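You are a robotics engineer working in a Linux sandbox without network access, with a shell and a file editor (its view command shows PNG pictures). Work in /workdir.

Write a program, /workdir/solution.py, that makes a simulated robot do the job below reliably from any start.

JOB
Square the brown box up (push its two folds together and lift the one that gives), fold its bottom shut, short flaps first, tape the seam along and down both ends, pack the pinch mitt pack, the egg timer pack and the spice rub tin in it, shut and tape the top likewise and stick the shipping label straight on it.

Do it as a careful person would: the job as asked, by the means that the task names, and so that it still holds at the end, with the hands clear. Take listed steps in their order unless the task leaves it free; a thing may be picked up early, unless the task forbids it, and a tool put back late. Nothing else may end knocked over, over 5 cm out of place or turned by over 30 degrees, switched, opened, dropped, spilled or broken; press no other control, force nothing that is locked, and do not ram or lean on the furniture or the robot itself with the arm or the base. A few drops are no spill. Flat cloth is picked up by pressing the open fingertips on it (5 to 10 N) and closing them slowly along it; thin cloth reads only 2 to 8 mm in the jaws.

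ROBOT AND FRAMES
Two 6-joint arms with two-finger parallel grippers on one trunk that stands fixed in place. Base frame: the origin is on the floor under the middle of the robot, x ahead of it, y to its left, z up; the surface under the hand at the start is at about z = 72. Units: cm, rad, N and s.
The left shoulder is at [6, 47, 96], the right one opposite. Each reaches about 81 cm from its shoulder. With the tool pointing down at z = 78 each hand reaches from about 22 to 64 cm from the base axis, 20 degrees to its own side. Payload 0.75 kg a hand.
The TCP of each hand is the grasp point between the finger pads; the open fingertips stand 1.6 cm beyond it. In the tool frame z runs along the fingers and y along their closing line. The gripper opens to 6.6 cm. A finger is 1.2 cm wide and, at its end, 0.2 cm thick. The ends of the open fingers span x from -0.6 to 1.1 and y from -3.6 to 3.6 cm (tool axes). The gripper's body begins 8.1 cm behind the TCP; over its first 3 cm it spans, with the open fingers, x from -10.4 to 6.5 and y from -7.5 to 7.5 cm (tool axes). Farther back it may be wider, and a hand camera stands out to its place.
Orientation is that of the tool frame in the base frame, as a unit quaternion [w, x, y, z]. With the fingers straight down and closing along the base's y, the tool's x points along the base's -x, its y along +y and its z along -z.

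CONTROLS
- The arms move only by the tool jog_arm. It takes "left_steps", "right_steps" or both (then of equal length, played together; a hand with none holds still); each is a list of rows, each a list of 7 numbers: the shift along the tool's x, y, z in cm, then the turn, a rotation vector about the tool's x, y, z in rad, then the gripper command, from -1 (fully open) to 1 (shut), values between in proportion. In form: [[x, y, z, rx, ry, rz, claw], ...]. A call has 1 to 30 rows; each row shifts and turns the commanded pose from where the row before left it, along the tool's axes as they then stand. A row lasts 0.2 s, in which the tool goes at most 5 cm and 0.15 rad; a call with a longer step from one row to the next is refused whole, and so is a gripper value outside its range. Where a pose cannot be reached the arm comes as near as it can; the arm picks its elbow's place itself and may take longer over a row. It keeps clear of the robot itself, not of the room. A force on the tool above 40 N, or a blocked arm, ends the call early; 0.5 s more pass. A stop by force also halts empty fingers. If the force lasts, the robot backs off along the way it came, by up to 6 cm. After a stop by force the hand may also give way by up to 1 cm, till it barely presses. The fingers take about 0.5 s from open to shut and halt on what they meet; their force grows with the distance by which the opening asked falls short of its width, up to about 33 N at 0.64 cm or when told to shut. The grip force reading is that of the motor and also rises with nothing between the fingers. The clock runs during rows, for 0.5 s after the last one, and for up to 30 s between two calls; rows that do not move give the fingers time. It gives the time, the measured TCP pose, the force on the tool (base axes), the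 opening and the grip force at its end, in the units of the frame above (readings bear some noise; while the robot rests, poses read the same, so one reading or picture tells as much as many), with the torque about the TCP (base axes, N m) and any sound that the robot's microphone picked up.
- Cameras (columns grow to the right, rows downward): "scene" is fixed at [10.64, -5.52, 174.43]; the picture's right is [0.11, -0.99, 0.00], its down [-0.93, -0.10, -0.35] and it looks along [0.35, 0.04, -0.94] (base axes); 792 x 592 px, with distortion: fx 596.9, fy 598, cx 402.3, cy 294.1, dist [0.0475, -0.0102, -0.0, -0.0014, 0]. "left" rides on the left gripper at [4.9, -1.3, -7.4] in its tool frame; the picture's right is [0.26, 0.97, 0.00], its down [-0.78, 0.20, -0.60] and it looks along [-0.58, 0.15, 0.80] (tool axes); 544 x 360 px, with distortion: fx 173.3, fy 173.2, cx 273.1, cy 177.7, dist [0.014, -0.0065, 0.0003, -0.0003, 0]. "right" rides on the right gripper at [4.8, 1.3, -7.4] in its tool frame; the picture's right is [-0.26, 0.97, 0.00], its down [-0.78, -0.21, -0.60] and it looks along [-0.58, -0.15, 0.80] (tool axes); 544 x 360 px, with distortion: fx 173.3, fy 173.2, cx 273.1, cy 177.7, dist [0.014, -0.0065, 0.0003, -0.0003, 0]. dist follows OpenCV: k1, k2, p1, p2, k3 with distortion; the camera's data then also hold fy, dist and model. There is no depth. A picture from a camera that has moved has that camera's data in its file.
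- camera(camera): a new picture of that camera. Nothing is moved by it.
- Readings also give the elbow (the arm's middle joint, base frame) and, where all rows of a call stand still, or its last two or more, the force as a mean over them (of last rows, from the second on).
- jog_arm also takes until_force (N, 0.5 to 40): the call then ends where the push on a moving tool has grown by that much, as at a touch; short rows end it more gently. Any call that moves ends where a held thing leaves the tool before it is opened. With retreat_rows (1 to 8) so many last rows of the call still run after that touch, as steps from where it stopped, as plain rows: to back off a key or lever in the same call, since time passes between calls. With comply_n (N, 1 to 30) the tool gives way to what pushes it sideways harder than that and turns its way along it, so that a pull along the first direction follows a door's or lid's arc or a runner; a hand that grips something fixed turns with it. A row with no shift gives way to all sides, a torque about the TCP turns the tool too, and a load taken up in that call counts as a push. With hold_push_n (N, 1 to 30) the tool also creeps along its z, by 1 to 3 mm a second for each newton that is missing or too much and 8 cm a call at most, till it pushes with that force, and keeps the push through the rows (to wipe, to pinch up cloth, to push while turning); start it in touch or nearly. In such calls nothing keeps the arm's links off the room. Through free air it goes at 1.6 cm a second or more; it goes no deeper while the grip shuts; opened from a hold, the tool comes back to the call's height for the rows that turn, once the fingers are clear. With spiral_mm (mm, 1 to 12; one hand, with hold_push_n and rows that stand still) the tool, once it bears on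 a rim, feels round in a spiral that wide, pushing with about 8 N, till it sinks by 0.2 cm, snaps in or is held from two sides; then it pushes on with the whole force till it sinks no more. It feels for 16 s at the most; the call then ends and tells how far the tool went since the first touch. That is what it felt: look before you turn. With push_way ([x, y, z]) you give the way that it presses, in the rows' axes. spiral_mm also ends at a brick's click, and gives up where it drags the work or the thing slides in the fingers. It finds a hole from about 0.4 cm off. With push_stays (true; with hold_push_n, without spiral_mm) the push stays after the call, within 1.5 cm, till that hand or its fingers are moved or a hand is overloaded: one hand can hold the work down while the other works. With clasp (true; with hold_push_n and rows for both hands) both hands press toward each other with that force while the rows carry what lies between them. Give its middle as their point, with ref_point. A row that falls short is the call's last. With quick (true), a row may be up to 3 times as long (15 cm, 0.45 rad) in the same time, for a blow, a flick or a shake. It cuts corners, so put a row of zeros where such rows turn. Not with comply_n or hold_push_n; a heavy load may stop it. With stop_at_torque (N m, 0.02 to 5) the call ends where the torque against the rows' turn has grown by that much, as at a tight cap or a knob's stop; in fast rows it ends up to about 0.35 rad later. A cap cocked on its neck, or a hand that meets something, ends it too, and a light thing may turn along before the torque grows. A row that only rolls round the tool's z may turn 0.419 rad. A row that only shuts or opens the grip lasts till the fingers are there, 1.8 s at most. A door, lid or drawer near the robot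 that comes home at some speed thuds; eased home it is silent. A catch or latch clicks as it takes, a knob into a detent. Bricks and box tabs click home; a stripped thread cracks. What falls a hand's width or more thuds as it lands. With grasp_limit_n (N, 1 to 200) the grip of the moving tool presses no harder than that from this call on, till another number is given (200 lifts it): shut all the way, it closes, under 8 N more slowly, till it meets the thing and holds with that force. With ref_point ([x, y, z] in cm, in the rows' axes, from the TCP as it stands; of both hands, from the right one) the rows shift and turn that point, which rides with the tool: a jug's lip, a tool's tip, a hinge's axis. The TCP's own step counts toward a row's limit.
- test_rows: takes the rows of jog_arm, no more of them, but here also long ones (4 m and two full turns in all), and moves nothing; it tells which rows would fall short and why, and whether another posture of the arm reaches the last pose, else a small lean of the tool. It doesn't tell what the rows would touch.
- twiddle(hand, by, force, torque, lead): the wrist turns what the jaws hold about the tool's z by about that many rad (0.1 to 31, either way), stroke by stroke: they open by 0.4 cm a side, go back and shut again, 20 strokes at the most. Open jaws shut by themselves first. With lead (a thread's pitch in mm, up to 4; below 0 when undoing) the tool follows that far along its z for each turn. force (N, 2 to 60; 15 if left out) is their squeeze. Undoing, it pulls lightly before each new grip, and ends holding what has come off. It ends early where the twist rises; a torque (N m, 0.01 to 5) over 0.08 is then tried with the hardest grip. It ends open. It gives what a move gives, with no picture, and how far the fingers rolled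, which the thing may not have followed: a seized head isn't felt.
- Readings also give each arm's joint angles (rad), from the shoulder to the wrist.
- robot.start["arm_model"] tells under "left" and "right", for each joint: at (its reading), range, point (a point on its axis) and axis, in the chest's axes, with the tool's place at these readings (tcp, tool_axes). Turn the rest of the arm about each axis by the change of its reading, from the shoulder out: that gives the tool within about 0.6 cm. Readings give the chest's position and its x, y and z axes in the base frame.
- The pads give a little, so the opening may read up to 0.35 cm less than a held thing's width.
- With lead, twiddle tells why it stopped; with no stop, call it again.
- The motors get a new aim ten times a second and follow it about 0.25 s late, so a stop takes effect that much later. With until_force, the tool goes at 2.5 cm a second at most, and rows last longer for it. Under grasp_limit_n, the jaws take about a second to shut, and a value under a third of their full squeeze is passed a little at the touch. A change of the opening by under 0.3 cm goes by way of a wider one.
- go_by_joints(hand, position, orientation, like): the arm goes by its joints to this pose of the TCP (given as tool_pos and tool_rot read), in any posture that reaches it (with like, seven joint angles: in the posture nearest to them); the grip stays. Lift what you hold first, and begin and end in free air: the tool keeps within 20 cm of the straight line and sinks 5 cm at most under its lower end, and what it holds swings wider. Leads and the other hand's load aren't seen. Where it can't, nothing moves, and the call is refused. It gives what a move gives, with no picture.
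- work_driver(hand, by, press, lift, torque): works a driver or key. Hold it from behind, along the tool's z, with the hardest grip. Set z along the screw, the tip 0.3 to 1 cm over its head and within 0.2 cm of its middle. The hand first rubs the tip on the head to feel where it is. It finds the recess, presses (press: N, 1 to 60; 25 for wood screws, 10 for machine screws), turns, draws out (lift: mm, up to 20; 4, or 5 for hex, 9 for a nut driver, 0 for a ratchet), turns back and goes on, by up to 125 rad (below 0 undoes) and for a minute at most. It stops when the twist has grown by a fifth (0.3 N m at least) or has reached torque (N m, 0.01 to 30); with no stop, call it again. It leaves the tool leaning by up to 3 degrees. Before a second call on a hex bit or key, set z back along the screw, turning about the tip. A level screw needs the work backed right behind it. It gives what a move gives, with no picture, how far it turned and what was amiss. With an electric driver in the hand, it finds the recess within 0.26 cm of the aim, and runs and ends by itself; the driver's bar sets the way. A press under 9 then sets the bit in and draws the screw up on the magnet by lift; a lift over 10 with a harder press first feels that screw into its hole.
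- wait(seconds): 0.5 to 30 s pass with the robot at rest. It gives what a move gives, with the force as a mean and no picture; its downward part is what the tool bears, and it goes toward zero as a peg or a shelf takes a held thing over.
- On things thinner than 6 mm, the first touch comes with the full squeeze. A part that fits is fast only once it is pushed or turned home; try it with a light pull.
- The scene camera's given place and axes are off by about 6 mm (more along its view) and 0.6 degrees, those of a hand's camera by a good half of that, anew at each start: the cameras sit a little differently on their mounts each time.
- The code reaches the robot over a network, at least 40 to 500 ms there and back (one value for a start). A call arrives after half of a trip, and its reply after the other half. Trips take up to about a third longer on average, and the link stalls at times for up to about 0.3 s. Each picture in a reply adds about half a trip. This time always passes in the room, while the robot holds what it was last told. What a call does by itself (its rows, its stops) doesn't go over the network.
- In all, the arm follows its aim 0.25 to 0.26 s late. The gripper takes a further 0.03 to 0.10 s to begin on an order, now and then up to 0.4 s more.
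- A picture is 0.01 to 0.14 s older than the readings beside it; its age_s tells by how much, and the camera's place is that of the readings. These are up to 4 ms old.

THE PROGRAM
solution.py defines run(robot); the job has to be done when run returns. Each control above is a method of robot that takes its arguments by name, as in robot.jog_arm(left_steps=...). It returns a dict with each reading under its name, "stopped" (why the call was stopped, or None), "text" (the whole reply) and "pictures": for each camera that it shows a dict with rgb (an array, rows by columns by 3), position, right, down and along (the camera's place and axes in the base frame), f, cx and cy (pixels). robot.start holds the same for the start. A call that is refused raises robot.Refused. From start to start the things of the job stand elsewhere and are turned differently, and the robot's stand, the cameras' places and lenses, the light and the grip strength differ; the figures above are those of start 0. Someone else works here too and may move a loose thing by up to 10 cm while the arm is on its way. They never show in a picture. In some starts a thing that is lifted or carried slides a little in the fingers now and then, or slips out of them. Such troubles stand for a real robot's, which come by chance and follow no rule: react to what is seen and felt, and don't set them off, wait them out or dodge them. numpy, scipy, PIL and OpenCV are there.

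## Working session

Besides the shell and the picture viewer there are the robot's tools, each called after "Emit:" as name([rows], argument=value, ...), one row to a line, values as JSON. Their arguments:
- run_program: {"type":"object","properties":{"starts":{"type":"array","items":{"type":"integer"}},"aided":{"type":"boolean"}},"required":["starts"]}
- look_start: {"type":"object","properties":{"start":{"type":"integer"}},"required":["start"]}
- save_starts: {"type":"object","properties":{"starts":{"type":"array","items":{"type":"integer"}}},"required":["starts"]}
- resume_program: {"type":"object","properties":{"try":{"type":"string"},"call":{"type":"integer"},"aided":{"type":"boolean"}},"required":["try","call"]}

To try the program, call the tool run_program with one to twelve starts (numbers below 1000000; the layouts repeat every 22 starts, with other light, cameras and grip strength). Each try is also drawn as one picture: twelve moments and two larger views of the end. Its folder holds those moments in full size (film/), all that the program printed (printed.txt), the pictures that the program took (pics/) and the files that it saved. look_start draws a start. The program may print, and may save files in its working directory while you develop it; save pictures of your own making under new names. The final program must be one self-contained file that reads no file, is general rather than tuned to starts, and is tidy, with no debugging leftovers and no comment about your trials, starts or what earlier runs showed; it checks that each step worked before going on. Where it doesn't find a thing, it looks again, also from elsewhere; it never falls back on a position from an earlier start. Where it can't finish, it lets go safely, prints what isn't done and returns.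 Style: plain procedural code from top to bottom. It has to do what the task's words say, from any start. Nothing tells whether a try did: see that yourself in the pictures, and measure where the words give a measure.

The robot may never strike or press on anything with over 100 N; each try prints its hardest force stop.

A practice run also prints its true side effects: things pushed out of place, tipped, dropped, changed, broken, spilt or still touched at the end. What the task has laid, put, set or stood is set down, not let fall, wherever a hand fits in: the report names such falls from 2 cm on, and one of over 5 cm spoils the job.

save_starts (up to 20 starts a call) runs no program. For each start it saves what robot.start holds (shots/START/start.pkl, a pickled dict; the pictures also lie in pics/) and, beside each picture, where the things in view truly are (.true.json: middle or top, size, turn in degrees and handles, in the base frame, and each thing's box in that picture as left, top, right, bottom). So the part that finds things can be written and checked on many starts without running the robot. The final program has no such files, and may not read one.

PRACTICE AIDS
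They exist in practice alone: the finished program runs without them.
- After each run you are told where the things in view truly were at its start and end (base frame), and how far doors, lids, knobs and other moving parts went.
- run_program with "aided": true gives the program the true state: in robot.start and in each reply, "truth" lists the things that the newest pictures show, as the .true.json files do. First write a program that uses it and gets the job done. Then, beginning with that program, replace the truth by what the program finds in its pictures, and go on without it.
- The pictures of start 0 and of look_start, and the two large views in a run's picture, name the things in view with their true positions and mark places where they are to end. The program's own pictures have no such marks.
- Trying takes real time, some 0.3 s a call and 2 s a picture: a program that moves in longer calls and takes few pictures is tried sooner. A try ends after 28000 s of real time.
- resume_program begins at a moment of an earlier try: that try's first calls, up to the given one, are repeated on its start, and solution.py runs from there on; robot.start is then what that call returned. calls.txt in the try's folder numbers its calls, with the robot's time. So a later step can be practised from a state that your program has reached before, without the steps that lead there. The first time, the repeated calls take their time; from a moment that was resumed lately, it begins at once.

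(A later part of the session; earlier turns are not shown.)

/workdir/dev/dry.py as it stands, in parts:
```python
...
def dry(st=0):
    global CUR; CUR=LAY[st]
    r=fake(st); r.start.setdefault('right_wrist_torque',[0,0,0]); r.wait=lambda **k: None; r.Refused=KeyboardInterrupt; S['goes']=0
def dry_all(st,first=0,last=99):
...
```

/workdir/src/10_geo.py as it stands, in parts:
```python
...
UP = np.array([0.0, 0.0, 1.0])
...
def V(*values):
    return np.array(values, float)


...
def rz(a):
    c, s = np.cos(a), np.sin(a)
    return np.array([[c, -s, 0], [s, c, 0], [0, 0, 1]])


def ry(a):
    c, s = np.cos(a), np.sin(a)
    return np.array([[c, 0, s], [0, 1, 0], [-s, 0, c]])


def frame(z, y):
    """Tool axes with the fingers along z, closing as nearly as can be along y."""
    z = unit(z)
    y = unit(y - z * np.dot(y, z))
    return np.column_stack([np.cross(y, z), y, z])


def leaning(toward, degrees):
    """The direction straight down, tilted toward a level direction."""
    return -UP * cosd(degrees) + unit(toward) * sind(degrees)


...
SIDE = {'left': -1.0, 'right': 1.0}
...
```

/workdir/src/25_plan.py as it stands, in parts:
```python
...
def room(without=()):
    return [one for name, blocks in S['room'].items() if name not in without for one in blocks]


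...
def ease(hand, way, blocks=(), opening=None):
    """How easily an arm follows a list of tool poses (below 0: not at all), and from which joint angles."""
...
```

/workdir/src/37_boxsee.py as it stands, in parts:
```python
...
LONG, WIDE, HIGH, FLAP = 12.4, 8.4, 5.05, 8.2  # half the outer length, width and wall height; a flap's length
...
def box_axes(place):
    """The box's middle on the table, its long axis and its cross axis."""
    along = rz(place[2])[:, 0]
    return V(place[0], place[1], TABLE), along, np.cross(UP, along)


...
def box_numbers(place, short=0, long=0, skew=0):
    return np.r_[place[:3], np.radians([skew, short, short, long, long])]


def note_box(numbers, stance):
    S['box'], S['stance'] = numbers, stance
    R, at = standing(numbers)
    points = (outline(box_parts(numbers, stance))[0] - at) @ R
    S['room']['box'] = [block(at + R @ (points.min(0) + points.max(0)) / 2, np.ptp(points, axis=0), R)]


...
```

```bash
cd /workdir && cat src/20_move.py && cat src/90_run.py && cat dev/mk.sh && cat dev/dryall && cat dev/t51.py
```

```text
# ---------------------------------------------------------------- motion

def begin(robot):
    S.update({'put back': {}}, robot=robot, reading=robot.start, grip={}, aim={}, sent={}, held={}, weight={}, watcher=None,
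             drift={hand: np.zeros(6) for hand in HANDS}, bias={hand: np.zeros(6) for hand in HANDS},
             error={'left': np.zeros(18), 'right': np.zeros(18), 'scene': np.zeros(6)},
             room={'table': [block((60, 0, TABLE - 10), (200, 300, 20))], 'bench': [block((0, 0, 73), (39, 130, 21))],
                   'leaflet': [block((76, -20, 85), (30, 70, 28))]})
    for hand in HANDS:
        take_stock(hand)
        S['grip'][hand] = 6.6


def read_pose(hand):
    w, x, y, z = S['reading'][hand + '_tool_rot']
    return V(*S['reading'][hand + '_tool_pos']), Rotation.from_quat([x, y, z, w]).as_matrix()


def joints(hand):
    """The measured joint angles, refined by the finer reading of the tool's pose."""
    q = np.delete(S['reading'][hand + '_joint angles'], 2)
    fine = nearest_posture(hand, *read_pose(hand), q)
    return fine if fine is not None and np.abs(fine - q).max() < 0.03 else q


def pose(hand):
    return true_pose(hand, joints(hand))


def aim(hand):
    return true_pose(hand, S['aim'][hand])


def tip(hand, y=0.0):
    p, R = pose(hand)
    return p + R @ V(0.25, y, 1.6)


def gap(hand):
    return S['reading'][hand + '_finger_gap']


def force(hand):
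    return V(*S['reading'].get(hand + '_mean force', S['reading'][hand + '_ft_force']))


def between(a, b, share):
    return a[0] + (b[0] - a[0]) * share, a[1] @ rot(rotvec(a[1].T @ b[1]) * share)


def follow(hand, tools, q):
    """Joint angles along a run of tool poses, or None where the arm cannot keep to it."""
    path = []
    for tool in tools:
        new = joints_for(hand, tool, q)
        if not allowed(new) or np.abs(new - q).max() > 0.9:
            return None
        path.append(new)
        q = new
    return path


def straight(start, ways, step, twist):
    """Rows along straight lines through each hand's waypoints; the hands pass their waypoints together."""
    rows, last = {hand: [] for hand in ways}, dict(start)
    for i in range(max(len(way) for way in ways.values())):
        goal = {hand: way[min(i, len(way) - 1)] for hand, way in ways.items()}
        n = max(max(np.linalg.norm(goal[h][0] - last[h][0]) / step,
                    np.linalg.norm(rotvec(last[h][1].T @ goal[h][1])) / twist) for h in ways)
        n = max(1, int(np.ceil(n - 1e-6)))
        for hand in ways:
            rows[hand] += [between(last[hand], goal[hand], k / n) for k in range(1, n + 1)]
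        last = goal
    return rows


def give(hand, q, point, push):
    """How far the joints give way when a point (in tool axes) pushes with this force."""
    def place(q):
        p, R = forward(hand, q)
        return p + R @ point

    return V(*[(place(q + 1e-3 * e) - place(q)) @ push for e in np.eye(6)]) * 10 / STIFFNESS


def pressing(hand, tool, point, push):
    """The pose to aim at so that the tool rests at a pose while a point of it pushes with this force."""
    q = joints_for(hand, tool, S['aim'][hand])
    if q is None:
        raise Trouble('a place is out of the %s hand\'s reach' % hand)
    return true_pose(hand, q + give(hand, q, tool[1].T @ (point - tool[0]), push))


def order_for(hand, q, drift):
    """The pose to command so that the soft joints come to rest at q, against their weight and friction."""
    def energy(q):
        elbow, wrist, p = arm_points(hand, q)[:3]
        return (0.43 * elbow[2] + 0.24 * wrist[2] + 0.26 * p[2]) / 30

    sag = V(0, 1, 0.88, 1, 1, 0) * V(*[energy(q) - energy(q + 1e-3 * e) for e in np.eye(6)]) / 1e-3
    friction = V(0.1, 0.14 + 0.62 * abs(sag[1]), 0.38, 0.15, 0.16, 0.12)
    load = give(hand, q, *S['weight'][hand]) if hand in S['weight'] else 0
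    return forward(hand, q + S['bias'][hand] + load + np.radians(friction * drift - sag))


def take_stock(hand, push=np.zeros(3)):
    """Takes the hand to be aimed where it is, while its fingertips push with this force."""
    S['aim'][hand], S['bias'][hand] = joints(hand), give(hand, joints(hand), V(0, 0, 1.6), push)
    S['sent'][hand] = order_for(hand, S['aim'][hand], S['drift'][hand])


def orders_along(hand, path):
    """The poses to command along a joint path, and the way that each joint last moved."""
    orders, last, drift = [], S['aim'][hand], S['drift'][hand]
    for q in path:
        drift = np.clip(drift + (q - last) / 0.002, -1, 1)
        orders.append((order_for(hand, q, drift), drift))
        last = q
    return orders


def play(paths, rest=1, **options):
    """Runs joint paths as rows of jog_arm. Returns why it stopped early, or None."""
    count = max(len(path) for path in paths.values()) + rest
    paths = {hand: list(path) + [path[-1]] * (count - len(path)) for hand, path in paths.items()}
    orders = {hand: orders_along(hand, path) for hand, path in paths.items()}
    plan, last = [], S['sent']
    for i in range(count):
        goal = {hand: orders[hand][i][0] for hand in paths}
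        parts = straight(last, {hand: [goal[hand]] for hand in paths}, 4.95, 0.149)
        plan += [(i, dict(zip(parts, part))) for part in zip(*parts.values())]
        last = goal
    size = int(np.ceil(len(plan) / np.ceil(len(plan) / 30)))
    for first in range(0, len(plan), size):
        part, rows = plan[first:first + size], {}
        lines = {hand: [S['sent'][hand]] + [goal[hand] for _, goal in part] for hand in paths}
        for hand, line in lines.items():
            claw = float(np.clip(1 - S['grip'][hand] / 3.3, -1, 1))
            rows[hand + '_steps'] = [[*map(float, R0.T @ (p - p0)), *map(float, rotvec(R0.T @ R)), claw]
                                     for (p0, R0), (p, R) in zip(line, line[1:])]
        S['reading'] = S['robot'].jog_arm(**rows, **options)
        stopped = S['reading']['stopped']
        if 'out of reach' in S['reading']['text']:
            stopped = stopped or 'fell short'
        for hand, line in lines.items():
            if stopped:
                S['drift'][hand] = np.zeros(6)
                take_stock(hand)
            else:
                S['sent'][hand], S['drift'][hand] = line[-1], orders[hand][part[-1][0]][1]
                S['aim'][hand] = nearest_posture(hand, *forward(hand, paths[hand][part[-1][0]]), joints(hand))
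        if stopped:
            return stopped
    return None


def move(left=None, right=None, step=3.0, twist=0.12, grips=None, rest=1, **options):
    """Moves one hand or both along straight lines to a tool pose, or through a list of them."""
    S['grip'].update(grips or {})
    ways = {hand: way if isinstance(way, list) else [way]
            for hand, way in (('left', left), ('right', right)) if way is not None}
    for hand in grips or {}:
        ways.setdefault(hand, [aim(hand)])
    rows = straight({hand: aim(hand) for hand in ways}, ways, step, twist)
    paths = {hand: follow(hand, rows[hand], S['aim'][hand]) for hand in ways}
    for hand in ways:
        if paths[hand] is None:
            raise Trouble('the %s hand cannot follow its way' % hand)
    stopped = play(paths, rest, **options)
    if stopped and not options:
        raise Trouble('a move was stopped: %s' % stopped)
    return stopped


def set_grip(hand, opening, rest=3, **options):
    S['grip'][hand] = opening
    return play({hand: [S['aim'][hand]]}, rest, **options)


def joint_line(hand, start, goal):
    """Evenly spaced joint angles from start to goal, no row longer than jog_arm takes."""
    fine = [forward(hand, start + (goal - start) * k / 12) for k in range(13)]
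    need = max(max(np.linalg.norm(b[0] - a[0]) / 4.2, np.linalg.norm(rotvec(a[1].T @ b[1])) / 0.135)
               for a, b in zip(fine, fine[1:]))
    n = int(max(12 * need, np.abs(goal - start).max() / 0.2)) + 1
    return [start + (goal - start) * k / n for k in range(1, n + 1)]


def run_joints(hand, path):
    """Runs one hand's joint path; a stretch where the wrist is nearly straight is left to go_by_joints."""
    bends = np.abs([q[4] for q in path])
    straight_wrist = np.flatnonzero(bends < 0.3)
    if not len(straight_wrist):
        return play({hand: path})
    first = straight_wrist[0]
    last = min([i for i in range(first, len(path)) if bends[i] >= 0.3] + [len(path) - 1])
    stopped = play({hand: path[:first] or [S['aim'][hand]]}, rest=0)
    if stopped:
        return stopped
    (p, R), drift = orders_along(hand, path[first:last + 1])[-1]
    S['reading'] = S['robot'].go_by_joints(hand=hand, position=p.tolist(), like=np.insert(path[last], 2, 0).tolist(),
                                           orientation=np.roll(Rotation.from_matrix(R).as_quat(), 1).tolist())
    S['aim'][hand], S['sent'][hand], S['drift'][hand] = path[last], (p, R), drift
    if S['reading']['stopped']:
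        take_stock(hand)
        return S['reading']['stopped']
    return run_joints(hand, path[last + 1:]) if path[last + 1:] else None


def settle(*hands, within=0.2, tries=2):
    """Takes up what is left of the lag of hands that touch nothing."""
    goals = {hand: aim(hand) for hand in hands}
    for _ in range(tries):
        off = [hand for hand, (p, R) in goals.items()
               if np.linalg.norm(p - pose(hand)[0]) > within or np.linalg.norm(rotvec(R @ pose(hand)[1].T)) > 0.015]
        for hand in off:
            take_stock(hand)
        if not off:
            return
        move(**{hand: goals[hand] for hand in off}, step=1.5)


def bear_up(*hands, gain=0.8, reach=3.3):
    """Commands each hand farther on by what its load has held it back, up to a reach that limits the force."""
    for hand in hands:
        q = S['aim'][hand]
        bias = S['bias'][hand] + gain * (q - joints(hand))
        arm = np.linalg.norm((aim(hand)[0] - shoulder(hand))[:2])
        most = V(reach / arm, 0.0, 0.0, 0.02, 0.0, 0.02)
        S['bias'][hand] = np.clip(bias, -most, most)


def relax(*hands):
    for hand in hands:
        S['bias'][hand] = np.zeros(6)


def forget_load(hand):
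    for record in ('held', 'weight', 'put back'):
        S[record].pop(hand, None)


def check_grip(hand, what, least, most):
    if not least < gap(hand) < most:
        raise Trouble('the %s is not properly in the %s hand' % (what, hand))


def touch(hand, by, newtons=6.0, step=0.4):
    """Shifts a hand slowly until it meets something. Tells whether it did."""
    return move(**{hand: shifted(aim(hand), by)}, step=step, until_force=newtons) is not None




# ---------------------------------------------------------------- the job

STEPS = (('find the flat box', measure_arms),
         ('find the other things', find_everything),
         ('square the box up', open_box),
         ('stand the box upside down', stand_upside_down),
         ('fold the short bottom flaps', fold_short_flaps),
         ('fold the long bottom flaps', fold_long_flaps),
         ('tape the bottom', tape_seam),
         ('turn the box on its end', stand_on_end),
         ('stand the box upright', stand_upright),
         ('make room for packing', make_room_to_pack),
         ('pack the spice rub tin', lambda: pack('spice rub tin')),
         ('pack the egg timer pack', lambda: pack('egg timer pack')),
         ('pack the pinch mitt pack', lambda: pack('pinch mitt pack')),
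         ('fold the short top flaps', fold_short_flaps),
         ('fold the long top flaps', fold_long_flaps),
         ('tape the top', tape_seam),
         ('peel the label off', take_label),
         ('stick the label on', stick_label))


def succeeds(action):
    """Runs an action and tells whether it went through; prints what was amiss."""
    try:
        action()
    except Exception as trouble:
        print('Trouble:', trouble)
        note('TROUBLE', H['n'], type(trouble).__name__, trouble, [(f.name, f.lineno) for f in traceback.extract_tb(sys.exc_info()[2])[2:]])
        return False
    return True


def draw_back(hand):
    """Opens a hand that carries nothing, and takes it back and up from what it touches."""
    take_stock(hand)
    if hand in S['put back'] and gap(hand) < 0.5:
        forget_load(hand)
    if hand not in S['held']:
        set_grip(hand, min(6.6, gap(hand) + 1.5))
    p, R = aim(hand)
    back = p - R[:, 2] * 3 * (hand not in S['held']) + UP * 2
    for goal in (back + UP * 10, back + UP * 5, back):
        if follow(hand, straight({hand: (p, R)}, {hand: [(goal, R)]}, 1.5, 0.1)[hand], S['aim'][hand]):
            return move(**{hand: [(back, R), (goal, R)]}, step=1.5)


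def back_off():
    """Gets both hands clear and puts back what they hold."""
    for hand in HANDS:
        succeeds(lambda: draw_back(hand))
    for hand in sorted(HANDS, key=lambda hand: hand in S['put back']):
        for _ in range(2):
            succeeds(S['put back'].get(hand, lambda: None))
        succeeds(lambda: park(hand))


def let_go(hand):
    """Lowers what a hand still holds until it rests on something, and lets go of it."""
    touch(hand, UP * (TABLE + 1 - tip(hand)[2]), 5)
    forget_load(hand)
    set_grip(hand, 6.6)
    draw_back(hand)
    park(hand)


def run(robot):
    begin(robot)
    for number, (what, step) in enumerate(STEPS):
        for S['goes'] in range(3):
            if succeeds(step):
                break
            back_off()
        else:
            for hand in list(S['held']):
                succeeds(lambda: let_go(hand))
            print('Not done:', '; '.join(what for what, _ in STEPS[number:]))
            return
    for hand in HANDS:
        succeeds(lambda: park(hand))
    print('The box is packed, taped and labelled.')
#!/bin/bash
# mk.sh first last patience [checkpoint.pkl] [experiment.py]
cd /workdir; cat src/*.py dev/harness.py $5 > solution.py
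echo "FIRST, LAST, PATIENCE = $1, $2, $3" >> solution.py
if [ -n "$4" ]; then echo "RESUME = '/workdir/$4'" >> solution.py; python3 -c "import pickle; print('call', pickle.load(open('$4','rb'))[0])"; else echo "RESUME = None" >> solution.py; fi
python3 -m py_compile solution.py
#!/bin/bash
cd /workdir; export OMP_NUM_THREADS=1 OPENBLAS_NUM_THREADS=1
timeout 550 python3 dev/t51.py 0 1 2 3 4 5 6 7 8 9 10 > /tmp/a.txt 2>&1 &  timeout 550 python3 dev/t51.py 11 12 13 14 15 16 17 18 19 20 21 > /tmp/b.txt 2>&1; wait; cat /tmp/a.txt /tmp/b.txt | sed -E 's/ \| [0-9]+:P(1\.[0-9]|0\.[89])\([^)]*\)//g; s/ \| 1[0-2]:R0\.[5-9]//g' | cut -c1-420
exec(open('/workdir/dev/dry.py').read())
for st in map(int,sys.argv[1:]): dry_all(st)
```

```bash
cd /workdir && cat dev/dry.py && cat dev/harness.py
```

```text
exec(open('/workdir/dev/load.py').read())
import traceback
exec(open('/workdir/src/50_square.py').read().replace('if not 29 < span < 38','if False'))
LAY=pickle.load(open('/workdir/dev/layouts.pkl','rb')); SC=[]; H={'n':0}
def show(*a,**k): pass
state=th=checkpoint=check_unmoved=check_grip=look=show
def note(*a,**k):
    if a and a[0]=='   choose':
        SC.append('%s%.1f'%(a[1][0],a[2][0]))
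    if a and a[0]=='   place': SC.append('P%.1f(%g,%g,%g)'%(a[1],*a[2],a[3]))
    if a and a[0]=='   berth': SC.append('B%.1f>%.1f(%g,%g,%.0f)'%(a[4],a[3],*a[1][:2],a[2]))
    if a and a[0]=='   relay': SC.append('R%.1f'%a[2][0])
def play(paths,rest=1,**o):
    for h,p in paths.items(): S['aim'][h]=nearest_posture(h,*forward(h,p[-1]),p[-1])
def run_joints(h,path): S['aim'][h]=path[-1]
def joints(h): return S['aim'][h] if h in S['aim'] else np.delete(S['reading'][h+'_joint angles'],2)
def find_flat(c,near,*a): return near if 'box' in S else V(*CUR['flat'])
def find_gun(c,near,*a): return V(*CUR['gun'])
def find_label(c,near,*a): return V(*CUR['label'])
def find_tray(c,near,*a): return V(*CUR['tray'])
def find_leaflet(c,near,*a): return V(*CUR['leaflet'])
def find_thing(c,near,span,name): return S.get(name,V(*CUR[name]))
def fit_box(cams,numbers,stance,most): return 0.9,numbers,stance
def camera_against_flat(c,p): return dict(name=CAM[0])
CAM=['scene']
def look(n): CAM[0]=n
def refined(c,sh,t,start,*a): return start,1
H['truth']={}
def tight(hand, slack, G):
    x = {k: V(*v).round(1).tolist() for k, v in G.items() if min(v) < 0.8}
    if x or slack < -0.5: SC.append('T(%s %.1f %s %s)'%(hand[0], slack, x, traceback.extract_stack()[-3].name))
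def contrast(*a): return 1
import re; exec(re.search(r'def peek.*?(?=def checkpoint)', open('/workdir/dev/harness.py').read(), re.S).group(0).replace("note('   peek failed', hand, e)", 'print(e)'))
def gap(h): return S['grip'][h]
check_box_unmoved=show
exec(open('/workdir/src/60_gun.py').read().replace('if missing < 1.2','if True'))
exec(open('/workdir/src/70_label.py').read().replace('white = np','white = 1 or np').replace('place, match = refined(cams, stuck, bright, search(','place, match = (V(0,0,S["box"][2]),1) or (cams,(').replace('told(','0 and told('))
TC=[0]
def tape_contrast(cam,top):
    TC[0]+=1; p,R=aim('right'); SC.append('V(%.0f,%.0f,%.0f x%.0f z%.0f)'%(*p,np.degrees(np.arctan2(R[1,0],R[0,0])),np.degrees(np.arccos(-R[2,2])))) if len(sys.argv)<4 else 0
    return V(1.0*(TC[0]%4==0))
_begin=begin
exec(open('/workdir/src/90_run.py').read())
def calibrate(v,p): return p
def dry(st=0):
    global CUR; CUR=LAY[st]
    r=fake(st); r.start.setdefault('right_wrist_torque',[0,0,0]); r.wait=lambda **k: None; r.Refused=KeyboardInterrupt; S['goes']=0
def dry_all(st,first=0,last=99):
    dry(st); out=[]; t=time.time()
    for i,(what,step) in enumerate(STEPS[:last+1]):
        del SC[:]
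        try: step()
        except Trouble as e:
            tb=traceback.extract_tb(sys.exc_info()[2]); out.append('%d:%s !! %s @ %s'%(i,' '.join(SC),e,[(f.name,f.lineno) for f in tb[1:-1]])); break
        low=[s for s in SC if s[0] not in 'lr' or float(s[1:])<0.55]
        if low: out.append('%d:%s'%(i,' '.join(low)))
    print(st,'%.0fs'%(time.time()-t),' | '.join(out),flush=True)


# ======== development harness ========
import pickle, sys, traceback, time
np.set_printoptions(precision=2, suppress=True, linewidth=170)
LOG = open('log.txt', 'w'); H = dict(n=0, pic=0, truth={}, all={}, t0=time.process_time())
def note(*a, **k): print(*a, file=LOG, **k); LOG.flush()
def bare(): return {k: v for k, v in S.items() if k not in ('robot', 'reading', 'pictures', 'put back')}
class Proxy:
    def __init__(s, r): s.r = r; s.start = r.start; s.Refused = r.Refused
    def __getattr__(s, k):
        def f(**a):
            r = getattr(s.r, k)(**a); H['n'] += 1
            if r.get('truth'): H['truth'] = {t['name']: t for t in r['truth']}
            if k == 'camera':
                H['pic'] = H['n']; H['last'] = r['pictures'][a['camera']]; H['all'].update({n: dict(t, call=H['n']) for n, t in H['truth'].items()})
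                pic = dict(H['last'], rgb=cv2.imencode('.png', H['last']['rgb'])[1]) if 0 else {x: y for x, y in H['last'].items() if x != 'rgb'}
                pickle.dump((pic, H['truth'], {x: y for x, y in S['reading'].items() if x not in ('pictures', 'text', 'truth')}, S['error'], bare()), open('%04d_%s.pkl' % (H['n'], a['camera']), 'wb'))
                cv2.imwrite('%04d_%s.png' % (H['n'], a['camera']), H['last']['rgb'][:, :, ::-1])
            else:
                x = [l for l in r['text'].split('\n') if not l.startswith(('clock', 'left_', 'right_', 'chest', 'left joints', 'right joints', 'truth', 'stops so'))]
                if x: note('   call', H['n'], [l[:200] for l in x])
            return r
        return f
def show(tag='', hands=HANDS):
    for h in hands:
        p, R = pose(h); a = aim(h)
        note('%s [%d] %s tip' % (tag, H['n'], h[0]), tip(h), 'lag', p - a[0], np.round(np.degrees(rotvec(R @ a[1].T))), 'F', np.round(force(h)), 'gap', gap(h))
def tight(hand, slack, G):
    x = {k: V(*v).round(1).tolist() for k, v in G.items() if min(v) < 0.8}
    if x or slack < -0.5: note('   tight', hand, round(slack, 1), x, traceback.extract_stack()[-3].name)
def hinges(T): return ' '.join('%s:%.0f' % (''.join(w[0] for w in n.split()[2:]), t['now']) for n, t in sorted(T.items()) if 'now' in t)
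def state(tag, *cams):
    T = {}
    for c in cams or ('scene',):
        S['robot'].camera(camera=c); T.update(H['truth'])
    b = T.get('brown box'); note('# %s [%d] t%.0f' % (tag, H['n'], S['reading']['clock']), hinges(T), '|', b and (b['centre'], b['yaw'], b['tilt']))
    H['T'] = T
    return T
def th(tag): state(tag); show(tag)
TRUE_NAMES = {'tray': 'prize tray', 'gun': 'red tape gun', 'label': 'shipping label', 'leaflet': 'box leaflet', 'flat': 'brown box'}
def true_place(name, T, place):
    if name == 'box':
        g = lambda n: V(*T['brown box' + n]['centre']) if 'brown box' + n in T else None
        l, r, b, f = g(' left wall'), g(' right wall'), g(' back wall'), g('')
        ends, sides = l is not None and r is not None, b is not None and f is not None
        if ends and abs(l[2] - r[2]) < 9: c, d = (l + r) / 2, r - l; a = np.arctan2(d[1], d[0])
        elif sides: c, d = (b + f) / 2, b - f; a = np.arctan2(d[1], d[0]) + np.pi / 2
        else: return None
        return V(c[0], c[1], place[2] + wrap(2 * (a - place[2])) / 2)
    t = T.get(TRUE_NAMES.get(name, name))
    if t: return V(*t['centre'][:2], place[2] + wrap(4 * (np.radians(t['yaw']) - place[2])) / 4)
def told(name, place, *scores):
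    T = {n: t for n, t in H['all'].items() if t['call'] > H['n'] - 7}; true = true_place(name, T, place)
    deg = lambda p: np.r_[p[:2], np.degrees(p[2])]
    note('   saw [%d]' % H['n'], name, deg(place), np.degrees(place[3:]).round() if name == 'box' else '', 'ERR', true is not None and deg(place[:3] - true), V(*scores), hinges(T) if name == 'box' else '')
def peek():
    middle, along, across = box_axes(S['box']); top = RIMS[S['stance']]
    for hand, sign in (('right', 1), ('left', -1)):
        def way(o):
            out, lat, ang, lean = o
            x = rz(np.radians(ang)) @ along * sign
            z = leaning(-x, lean)
            return [(middle + along * sign * out + across * lat + UP * (top + 5), frame(z, np.cross(z, x)))]
        opts = [(out, lat * -SIDE[hand], ang * sign * -SIDE[hand], lean) for out in ((18, 16, 14) if sign > 0 else (13, 11)) for lat in (4, 9) for ang in (20, 45) for lean in (0, -15, 15)]
        try:
            o, q = choose(hand, way, opts, (), 6.6); travel(hand, q, 6.6); look(hand); note('   peek', hand, H['n']); park(hand)
        except Trouble as e: note('   peek failed', hand, e)
def checkpoint(name):
    pickle.dump((H['n'], bare(), sorted(S['put back'])), open('cp_%s.pkl' % name, 'wb')); note('CHECKPOINT', name, H['n'])
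def logged(number, what, step):
    def f():
        if not S['goes']: checkpoint(str(number))
        note('=== %d %s go %d call %d t%.0f cpu %.0f' % (number, what, S['goes'], H['n'], S['reading']['clock'], time.process_time() - H['t0']))
        if H.get('troubles', 0) + S['goes'] > PATIENCE: raise KeyboardInterrupt('out of patience')
        H['troubles'] = H.get('troubles', 0) + (S['goes'] > 0)
        step()
    return f
_run, _begin = run, begin
def run(robot):
    global STEPS, begin
    _begin(Proxy(robot)); begin = lambda robot: None
    STEPS = [(what, logged(i, what, step)) for i, (what, step) in enumerate(STEPS)][FIRST:LAST + 1]
    if RESUME:
        H['n'], d, back = pickle.load(open(RESUME, 'rb')); S.update(d)
        if 'right' in back: S['put back']['right'] = lay_gun
    try:
        if 'experiment' in globals(): experiment()
        _run(robot); checkpoint(str(LAST + 1))
    except BaseException:
        note(traceback.format_exc())
    note('END call %d t%.0f cpu %.0f' % (H['n'], S['reading']['clock'], time.process_time() - H['t0']))
```

```bash
cd /workdir && cat src/55_box.py
```

```text
# ---------------------------------------------------------------- turning the box and creasing its flaps

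RIMS = {'upside down': 18.3, 'upright': 10.5}  # how high the hinges of the upper flaps are
CROSSWISE = V(0, 0, -np.pi / 2)


def footprint(place, near=LONG, far=LONG, half=WIDE):
    """Points round the foot of the box, and a little way up its walls."""
    R, at = standing(place)
    ring = edge_points(ring_edges(rectangle(-near, far, -half, half)), 2)[0]
    ring = np.vstack([ring, rectangle(-near, far, -half, half)]) @ R.T + at
    return np.vstack([ring + UP * z for z in (0.4, 6)])


def best_place(wanted, xs, ys, headings, ease_at, margin=2.0):
    """The place nearest to a wanted one where the box stands free and the arms work with ease, or else the best."""
    places = [V(x, y, np.radians(heading)) for x in xs for y in ys for heading in headings]
    around, best = room(['table', 'box']), (0, None)
    for place in sorted(places, key=lambda place: np.linalg.norm((place - wanted) * V(1, 1, 25))):
        free = clearance(footprint(place), around) / margin
        if free > best[0] + 0.03:
            best = max(best, (min(free, ease_at(place)), place), key=lambda entry: entry[0])
        if best[0] > 0.8:
            break
    if best[1] is None:
        raise Trouble('there is no room for the box')
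    note('   place', round(best[0], 2), best[1][:2], np.degrees(best[1][2]).round())
    return best[1]


def wall_grasp(hand, style, point, heading, swing, out):
    """An open hand with one fingertip so far out from a point and the other, which keeps the wall square, a little more."""
    lean, offset, side = style
    along = rz(heading)[:, 0]
    outward = along * SIDE[hand]
    radial = UP * cosd(swing + offset) + np.cross(UP, along) * sind(swing + offset)
    spread = np.cross(radial, along)
    R = turn(np.cross(spread, outward), 3) @ frame(-outward * cosd(lean) - radial * sind(lean), side * SIDE[hand] * spread)
    return at_tip(point + outward * out, R, -3.4 * side * SIDE[hand])


def clasp_plan(hand, stops):
    """The arguments of choose for one hand's way through stops, the arguments of wall_grasp."""
    styles = [(lean, offset, side) for lean in (40, 48, 32, 24) for offset in (0, -12, 12) for side in (1, -1)]
    return hand, lambda style: [wall_grasp(hand, style, *stop) for stop in stops], styles, ['box'], 6.6


def clasp_along(stops, legs):
    """Clasps the box by its long walls with both open hands and takes it through stops.

    Each leg tells up to which stop a move goes, and at what pace.
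    """
    ways, first = {}, 2
    for hand in HANDS:
        plan = clasp_plan(hand, stops)
        style, q = choose(*plan)
        travel(hand, q, 6.6)
        ways[hand] = plan[1](style)
    check_box_unmoved()
    move(**both(lambda hand: ways[hand][1]), step=1.5)
    settle(*HANDS)
    for last, step in legs:
        move(**both(lambda hand: ways[hand][first:last + 1]), step=step, twist=0.1)
        th('clasp %d' % last)
        first = last + 1


def turning_stops(place, goal, start, end, near, low=0.0):
    """The stops that clasp the box, let it swing near end up as it rises, and set it down at goal.

    start and end tell how far it reaches below its middle before and after; the fingertips are so much
    nearer and lower than the middle, so that it hangs straight under them.
    """
    def stop(angle, lift, out):
        at = place + (goal - place) * angle / 90 + CROSSWISE
        middle, _, across = box_axes(at)
        height = (start - low) * cosd(angle) + (end + near) * sind(angle)
        point = middle - across * np.interp(angle, (0, 90), (near, low)) + UP * (height + lift)
        return point, at[2], angle - 45, WIDE + 0.4 + out

    top = np.hypot(start - low, end + near) - end - near + 1.5
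    stops = [stop(0, 0, 4.5), stop(0, 0, 2), stop(0, 0, -1.3)] + [stop(angle, 1.5, -1.3) for angle in range(10, 61, 10)]
    return stops + [stop(75, top + 0.3, -1.3), stop(90, top, -1.3), stop(90, -0.2, -1.3), stop(90, -0.2, 2.5)]


def shove_box(goal):
    """Slides the box to a place between both hands."""
    def stop(place, out):
        return box_axes(place)[0] + UP * (RIMS[S['stance']] - 3.5), place[2] - np.pi / 2, 0, WIDE + 0.4 + out

    stops = [stop(S['box'], out) for out in (4.5, 2, -1.5)] + [stop(goal, -1.5), stop(goal, 2.5)]
    clasp_along(stops, ((2, 0.6), (3, 0.8), (4, 0.6)))


def tip_up(place, goal):
    """Pinches the upper near flap of the lying box, tips the box up over its far edge, and stands it at goal."""
    ends = [np.r_[(box_axes(at)[0] + box_axes(at)[2] * far)[:2], at[2]] for at, far in ((place, HIGH + FLAP), (goal, -WIDE))]

    def pinch(style, angle, share=1, lift=0):
        pitch, swing, side = style
        R, edge = standing(ends[0] + (ends[1] - ends[0]) * share, lift)
        point = edge + R @ turn((1, 0, 0), -angle) @ V(0, 2 - 2 * (HIGH + FLAP), 2 * WIDE - 0.2)
        return at_tip(point, R @ turn((1, 0, 0), -max(angle, pitch)) @ frame(V(-sind(swing), cosd(swing), 0), UP * side))

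    def way(style):
        stops = ((0, 0, 0), (8, 0, 0), (16, 0, 0), (24, 0.05, 1), (32, 0.25, 2.5), (42, 0.55, 2.5), (52, 0.85, 2.5), (60, 1, 2),
                 (64,), (72,), (81,), (90,))
        tools = [pinch(style, *stop) for stop in stops]
        return [shifted(tools[0], -tools[0][1][:, 2] * 5), *tools, shifted(tools[-1], -tools[-1][1][:, 2] * 6)]

    styles = [(pitch, swing, side) for pitch in (15, 22, 30) for swing in (30, 15, 38, 0) for side in (1, -1)]
    style, q = choose('right', way, styles, ['box'], 4.0)
    tools = way(style)
    park('left')
    travel('right', q, 4.0)
    check_box_unmoved()
    settle('right')
    move(right=tools[1], step=1)
    set_grip('right', 1.7)
    move(right=tools[2:4], step=1)
    set_grip('right', 0)
    th('pinched')
    check_grip('right', 'flap', 0.1, 1.5)
    move(right=tools[4:9], step=1.2, twist=0.08)
    th('tip 60')
    move(right=tools[9:-1], step=0.8, twist=0.08)
    th('tip 90')
    set_grip('right', 4.0)
    move(right=tools[-1], step=1.5)


def turn_box(goal, stance, action):
    """Turns the box a quarter over into a stance, unless an earlier go has done so."""
    before, after = (S['box'], S['stance']), (box_numbers(goal), stance)
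    if S['goes'] and find_box(before, after):
        return
    action(S['box'][:3], goal)
    if find_box(after, before):
        raise Trouble('the box did not turn over')


def stand_upside_down():
    turn_box(short_flap_place(RIMS['upside down']), 'upside down', tip_up)


def quarter_turn(stance, x, *measures):
    """Turns the box over its far edge between both hands, and stands it about so far ahead."""
    def ease_at(goal):
        stops = turning_stops(S['box'][:3], goal, *measures)
        return 0.3 + min(best_option(*clasp_plan(hand, stops))[0] for hand in HANDS)

    def swing(place, goal):
        clasp_along(turning_stops(place, goal, *measures), ((2, 0.6), (5, 1), (8, 1), (10, 1), (11, 0.6), (12, 0.6)))

    turn_box(best_place(V(x, max(S['box'][1], -15), 0), (x, x - 1.5), range(-20, -10), (0, 6), ease_at), stance, swing)


def stand_on_end():
    quarter_turn('on its end', 40, HIGH + FLAP + 0.1, LONG, 8, 1.35)


def stand_upright():
    quarter_turn('upright', 37, LONG, HIGH + 0.4, 3.5)


def slide_box(goal):
    """Pinches a long flap with the right hand and slides the box to a place, keeping it off what stands around."""
    start, rim, around = S['box'][:3], RIMS[S['stance']], room(['table', 'box'])

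    def route(aside):
        stops = [start, start + aside, goal + aside, goal]
        return [a + (b - a) * k / 8 for a, b in zip(stops, stops[1:]) for k in range(1, 9) if (b - a).any()]

    def free(aside):
        return min(2, *[clearance(footprint(at), around) for at in route(aside)[2:-2]]) - 0.05 * np.linalg.norm(aside)

    places = route(max((V(x, y, 0) for x in (0, 2) for y in (0, -1.5, -3, -4.5, -6, 2)), key=free))

    def pinch(at, side, height=0.0):
        middle, _, across = box_axes(at)
        return middle - across * 8.2 + UP * (rim + FLAP - 1.6 + height), frame(-UP, side * across)

    def way(side):
        return [pinch(start, side, 5), pinch(start, side)] + [pinch(at, side) for at in places] + [pinch(goal, side, 5)]

    side, q = choose('right', way, (1, -1), ['box'], 5.0)
    travel('right', q, 5.0)
    check_box_unmoved()
    settle('right')
    move(right=way(side)[1], step=1.2)
    set_grip('right', 0)
    check_grip('right', 'flap', 0.1, 1.5)
    move(right=way(side)[2:-1], step=1.0, twist=0.08)
    show('slid', ['right'])
    set_grip('right', 4.0)
    move(right=way(side)[-1], step=1.5)


def bring_box(goal, within=1.2, degrees=3):
    """Slides the box, as often as it takes, to a place."""
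    for _ in range(3):
        off = S['box'][:3] - goal
        if np.hypot(*off[:2]) < within and abs(off[2]) < np.radians(degrees):
            return
        (slide_box if S['box'][6:].max() < np.radians(15) else shove_box)(goal)
        find_box((np.r_[goal, S['box'][3:]], S['stance']), (S['box'], S['stance']))


def flap_push(place, rim, short, hand, style, angle, off=0.0):
    """The tool pose with the fingertips on a flap that is folded by this angle, or so far off it."""
    (middle, along, across), (roll, aside) = box_axes(place), style
    outward = (along if short else -across) * SIDE[hand]
    flap, face = UP * cosd(angle) - outward * sind(angle), outward * cosd(angle) + UP * sind(angle)
    if short:
        hinge, radius = outward * np.interp(angle, (90, 155), (12, 11.5)) + UP * (rim - 0.6), 4.2
    else:
        hinge, radius = outward * 8 + UP * (rim - 0.2), np.interp(angle, (0, 12, 45, 90), (7.2, 6.5, 5.5, 5.8))
    R = frame(leaning(-outward, np.interp(angle, (0, 150), (50, 15)) if short else 45), np.cross(outward, UP))
    return at_tip(middle + hinge + np.cross(UP, outward) * aside + flap * radius + face * (0.75 + off), R @ rz(np.radians(roll)))


FOLDS = {True: (0, 15, 30, 45, 60, 90, 120, 155), False: (0, 6, 12, 18, 24, 30, 37, 45, 55, 65, 77, 91)}


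def fold_plan(place, rim, short, hand):
    """The arguments of choose for one hand's part in folding the short or the long flaps.

    On a short flap the hand is rolled and set aside, so that its body goes down between the standing long flaps.
    """
    def way(style):
        pushes = [flap_push(place, rim, short, hand, style, *stop) for stop in [(0, 3), (0, 2)] + [(a,) for a in FOLDS[short]]]
        return [shifted(pushes[0], UP * 4)] + pushes[1:]

    if short:
        return hand, way, ((145, -1.2), (-145, 1.2), (30, 0.5), (-30, -0.5)), ['box'], 1.0
    return hand, way, ((0, 0), (180, 0)), ['box'], 3.0


def fold_ease(place, rim, short):
    return min(best_option(*fold_plan(place, rim, short, hand))[0] for hand in HANDS)


def short_flap_place(rim):
    wanted = V(38, np.clip(S['box'][1], -15, -10), np.radians(-88))
    return best_place(wanted, (35, 36.5, 38), range(-21, -7), (-88, -82, -76, -70), lambda place: fold_ease(place, rim, True))


def fold(short):
    """Folds the short or the long pair of flaps, one with each hand, and holds them till the creases have set.

    The short flaps are bent well past shut, so that they stay down; the long ones come back to half shut.
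    On these the fingertips slide toward the hinges as they push, which presses the box on the table.
    """
    place, rim, angles, styles = S['box'][:3], RIMS[S['stance']], FOLDS[short], {}

    def pushing(hand, *stop):
        return flap_push(place, rim, short, hand, styles[hand], *stop)

    for hand in HANDS:
        plan = fold_plan(place, rim, short, hand)
        styles[hand], q = choose(*plan)
        travel(hand, q, plan[-1])
    check_box_unmoved()
    move(**both(lambda hand: pushing(hand, 0, 2)), step=1.5)
    settle(*HANDS)
    for last, angle in zip(angles[:1] + angles, angles):
        move(**both(lambda hand: [pushing(hand, a) for a in np.linspace(last, angle, 4)[1:]]), step=0.6)
        bear_up(*HANDS, reach=0 if short else np.interp(angle, (37, 55, 75), (3.3, 1.0, 0)))
    th('folded')
    relax(*HANDS)
    if short and max(pose(hand)[0][2] - aim(hand)[0][2] for hand in HANDS) > 2:
        raise Trouble('a short flap does not go down')
    S['robot'].wait(seconds=30)
    back = (135, 115, 95, 75) if short else (75, 55, 40)
    move(**both(lambda hand: [pushing(hand, a) for a in back] + [pushing(hand, back[-1], 11 if short else 5)]), step=1.5)


def fold_short_flaps():
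    rim = RIMS[S['stance']]
    if S['goes']:
        find_box((S['box'], S['stance']))
    if fold_ease(S['box'], rim, True) < 0.25 or abs(S['box'][0] - 37) > 4.5:
        bring_box(short_flap_place(rim), 1.5, 5)
    fold(True)
    if find_box(*[(np.r_[S['box'][:4], np.radians([*short, 0, 0])], S['stance']) for short in ((90, 90), (0, 90), (90, 0))]):
        raise Trouble('a short flap still stands')


def fold_long_flaps():
    if S['goes']:
        find_box((S['box'], S['stance']))
        if S['box'][6:].max() < np.radians(15):
            fold_short_flaps()
    bring_box(taping_place(RIMS[S['stance']]), 1.2 + S['goes'], 3 + 2 * S['goes'])
    fold(False)
    find_box(*[(np.r_[S['box'][:4], np.radians([90, 90, *long])], S['stance']) for long in ((50, 50), (10, 50), (50, 10), (10, 10))])
    if S['box'][6:].min() < np.radians(35):
        raise Trouble('a long flap does not stay half shut')
```

```bash
cd /workdir && cat > dev/t74.py <<'E'
exec(open('/workdir/dev/dry.py').read())
dry(0)
for stance,top in (('upside down',18.42),('upright',10.62)):
  for place in (V(38.5,-11,0.1),V(40.5,-17,0)):
    note_box(box_numbers(place,90,90),stance)
    middle,along,_=box_axes(place)
    for hand in ('right','left'):
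      for end in (1,-1):
        target, heading = middle + along * end * LONG + UP * (top - 3), np.degrees(place[2]) + 90 - 90 * end
        res=[]
        for distance in (10.5,13):
          for swing in (0,25,35,45,55,65,75):
            for rise in (42,50,58):
              for side in (1,-1):
                back = rz(np.radians(heading - end*swing*SIDE[hand]))[:, 0]
                z = leaning(-back, 90 - rise)
                tool=(target - z * distance, frame(z, side * np.cross(UP, back)) @ ry(0.7))
                sc,q=ease(hand,[tool],room(),6.6)
                if sc>0.4: res.append('%g/%d/%d/%+d'%(distance,swing,rise,side))
        print(stance,place[:2],hand,end,len(res),' '.join(res[:60:2]))
E
python3 dev/t74.py; grep -n "SIDE *=" src/10_geo.py
```

```text
upside down [ 38.5 -11. ] right 1 4 10.5/75/42/-1 13/75/42/-1
upside down [ 38.5 -11. ] right -1 76 10.5/0/42/+1 10.5/0/50/+1 10.5/0/58/+1 10.5/25/42/+1 10.5/25/50/+1 10.5/25/58/+1 10.5/35/42/+1 10.5/35/50/+1 10.5/35/58/+1 10.5/45/42/+1 10.5/45/50/+1 10.5/45/58/+1 10.5/55/42/-1 10.5/55/58/-1 10.5/65/42/-1 10.5/65/50/-1 10.5/65/58/-1 10.5/75/42/-1 10.5/75/50/-1 10.5/75/58/-1 13/0/42/-1 13/0/50/-1 13/0/58/-1 13/25/42/-1 13/25/50/-1 13/25/58/-1 13/35/42/-1 13/35/50/-1 13/35/58/-1 13/45/50/+1
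upside down [ 38.5 -11. ] left 1 0 
upside down [ 38.5 -11. ] left -1 50 10.5/25/42/+1 10.5/25/50/+1 10.5/35/42/+1 10.5/35/50/+1 10.5/45/42/+1 10.5/45/50/+1 10.5/45/58/+1 10.5/55/42/-1 10.5/55/50/-1 10.5/65/42/+1 10.5/65/50/+1 10.5/65/58/+1 10.5/75/50/-1 13/25/42/-1 13/25/58/+1 13/35/42/-1 13/35/58/+1 13/45/42/-1 13/45/50/-1 13/55/42/+1 13/55/50/+1 13/55/58/+1 13/65/42/-1 13/65/50/-1 13/75/42/-1
upside down [ 40.5 -17. ] right 1 6 10.5/65/58/-1 10.5/75/58/-1 13/75/50/-1
upside down [ 40.5 -17. ] right -1 71 10.5/0/42/+1 10.5/0/50/+1 10.5/0/58/+1 10.5/25/42/+1 10.5/25/50/+1 10.5/25/58/+1 10.5/35/42/+1 10.5/35/50/+1 10.5/35/58/+1 10.5/45/42/-1 10.5/45/58/+1 10.5/55/42/-1 10.5/55/58/-1 10.5/65/50/+1 10.5/65/58/+1 10.5/75/42/+1 10.5/75/50/+1 10.5/75/58/+1 13/0/42/+1 13/0/50/+1 13/0/58/+1 13/25/42/+1 13/25/50/+1 13/25/58/+1 13/35/42/+1 13/35/50/+1 13/35/58/+1 13/45/42/-1 13/45/58/+1 13/55/42/-1
upside down [ 40.5 -17. ] left 1 0 
upside down [ 40.5 -17. ] left -1 37 10.5/25/42/+1 10.5/25/58/+1 10.5/35/50/+1 10.5/45/42/+1 10.5/45/58/+1 10.5/55/50/+1 10.5/65/42/-1 10.5/65/58/+1 10.5/75/58/+1 13/25/50/+1 13/35/42/+1 13/35/58/+1 13/45/42/-1 13/45/58/+1 13/55/42/-1 13/55/58/+1 13/65/42/-1 13/65/58/+1 13/75/58/+1
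upright [ 38.5 -11. ] right 1 1 10.5/75/58/-1
upright [ 38.5 -11. ] right -1 48 10.5/0/42/-1 10.5/0/58/-1 10.5/25/50/-1 10.5/35/42/-1 10.5/35/58/-1 10.5/45/50/-1 10.5/55/42/-1 10.5/55/58/-1 10.5/65/50/-1 10.5/75/42/-1 10.5/75/58/+1 13/0/42/-1 13/0/58/+1 13/25/42/-1 13/25/58/+1 13/35/42/-1 13/35/58/+1 13/45/42/-1 13/45/58/-1 13/55/50/-1 13/65/42/-1 13/65/58/-1 13/75/50/+1 13/75/58/+1
upright [ 38.5 -11. ] left 1 0 
upright [ 38.5 -11. ] left -1 31 10.5/25/42/-1 10.5/35/42/-1 10.5/45/42/-1 10.5/55/42/-1 10.5/65/42/-1 10.5/75/42/-1 13/25/42/-1 13/25/58/+1 13/35/50/-1 13/45/42/-1 13/45/58/+1 13/55/50/-1 13/65/42/-1 13/65/58/+1 13/75/42/-1 13/75/58/-1
upright [ 40.5 -17. ] right 1 0 
upright [ 40.5 -17. ] right -1 47 10.5/0/42/-1 10.5/0/58/-1 10.5/25/50/-1 10.5/35/42/-1 10.5/35/58/-1 10.5/45/50/-1 10.5/55/42/-1 10.5/55/58/-1 10.5/65/50/-1 10.5/75/42/-1 10.5/75/58/+1 13/0/42/-1 13/0/58/+1 13/25/42/-1 13/25/58/+1 13/35/42/-1 13/35/58/+1 13/45/42/-1 13/45/58/-1 13/55/50/-1 13/65/42/-1 13/65/58/-1 13/75/50/-1 13/75/58/-1
upright [ 40.5 -17. ] left 1 0 
upright [ 40.5 -17. ] left -1 14 10.5/45/42/-1 10.5/65/42/-1 13/25/58/+1 13/35/58/+1 13/45/58/+1 13/55/58/+1 13/65/58/+1
86:SIDE = {'left': -1.0, 'right': 1.0}
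```

```bash
cd /workdir && cat > dev/t74.py <<'E'
exec(open('/workdir/dev/dry.py').read())
from collections import defaultdict
W=defaultdict(lambda:9)
for st in (0,5,17,20):
 dry_all(st,0,1)
 for stance,top in (('upside down',18.42),('upright',10.62)):
  for place in (V(38.5,-11,0.1),V(41.5,-17,0),V(41.5,-11,0)):
    note_box(box_numbers(place,90,90),stance)
    middle,along,_=box_axes(place)
    hand='right'
    for end in (1,-1):
        target, heading = middle + along * end * LONG + UP * top, np.degrees(place[2]) + 90 - 90 * end
        for swing in (15,30,45,60):
          for d in (3,5,7):
            for lean in (-15,0,15):
                back = rz(np.radians(heading - end*swing))[:, 0]
                z = leaning(-back, lean)
                tool=(target + back*d+UP*5, frame(z, np.cross(z, back)))
                sc,q=ease(hand,[tool],room(),6.6)
                k=(stance,end,swing,d,lean); W[k]=min(W[k],sc)
for stance in ('upside down','upright'):
  for end in (1,-1):
    print(stance,end)
    for swing in (15,30,45,60):
        print('  ',swing,' | '.join(' '.join('%4.1f'%max(-1,W[stance,end,swing,d,l]) for l in (-15,0,15)) for d in (3,5,7)))
E
python3 dev/t74.py; grep -n -A6 "^def leaning\|^def frame" src/10_geo.py
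```

```text
0 0s 
5 0s 
17 0s 
20 0s 
upside down 1
   15 -1.0 -1.0 -1.0 | -1.0 -1.0 -1.0 | -1.0 -1.0 -1.0
   30 -1.0 -1.0 -1.0 | -1.0 -1.0 -1.0 | -1.0 -1.0 -1.0
   45 -1.0 -1.0 -1.0 | -1.0 -1.0 -1.0 | -1.0 -1.0 -1.0
   60 -1.0 -1.0 -1.0 | -1.0 -1.0 -1.0 | -1.0 -1.0 -1.0
upside down -1
   15  1.0  1.0  1.0 |  1.0  1.0  1.0 |  1.0  1.0  1.0
   30  1.0  1.0  1.0 |  1.0  1.0  1.0 |  1.0  1.0  1.0
   45  1.0  1.0  1.0 |  1.0  1.0  1.0 |  1.0  1.0  1.0
   60  1.0  1.0  1.0 |  1.0  1.0  1.0 |  1.0  1.0  1.0
upright 1
   15  0.8 -1.0 -1.0 | -1.0 -1.0 -1.0 | -1.0 -1.0 -1.0
   30  0.6 -1.0 -1.0 | -1.0 -1.0 -1.0 | -1.0 -1.0 -1.0
   45 -1.0 -1.0 -1.0 | -1.0 -1.0 -1.0 | -1.0 -1.0 -1.0
   60 -1.0 -1.0  0.2 | -1.0 -1.0  0.1 | -1.0 -1.0 -1.0
upright -1
   15  1.0  1.0  1.0 |  1.0  1.0  1.0 |  1.0  1.0  1.0
   30  1.0  1.0  1.0 |  1.0  1.0  1.0 |  1.0  1.0  1.0
   45  1.0  1.0  1.0 |  1.0  1.0  1.0 |  1.0  1.0  1.0
   60  1.0  1.0  1.0 |  1.0  1.0  1.0 |  1.0  1.0  1.0
63:def frame(z, y):
64-    """Tool axes with the fingers along z, closing as nearly as can be along y."""
65-    z = unit(z)
66-    y = unit(y - z * np.dot(y, z))
67-    return np.column_stack([np.cross(y, z), y, z])
68-
69-
70:def leaning(toward, degrees):
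71-    """The direction straight down, tilted toward a level direction."""
72-    return -UP * cosd(degrees) + unit(toward) * sind(degrees)
73-
74-
75-def at_tip(point, R, y=0.0):
76-    """The tool pose that puts the fingertips (or the one at this tool y) at a point."""
```

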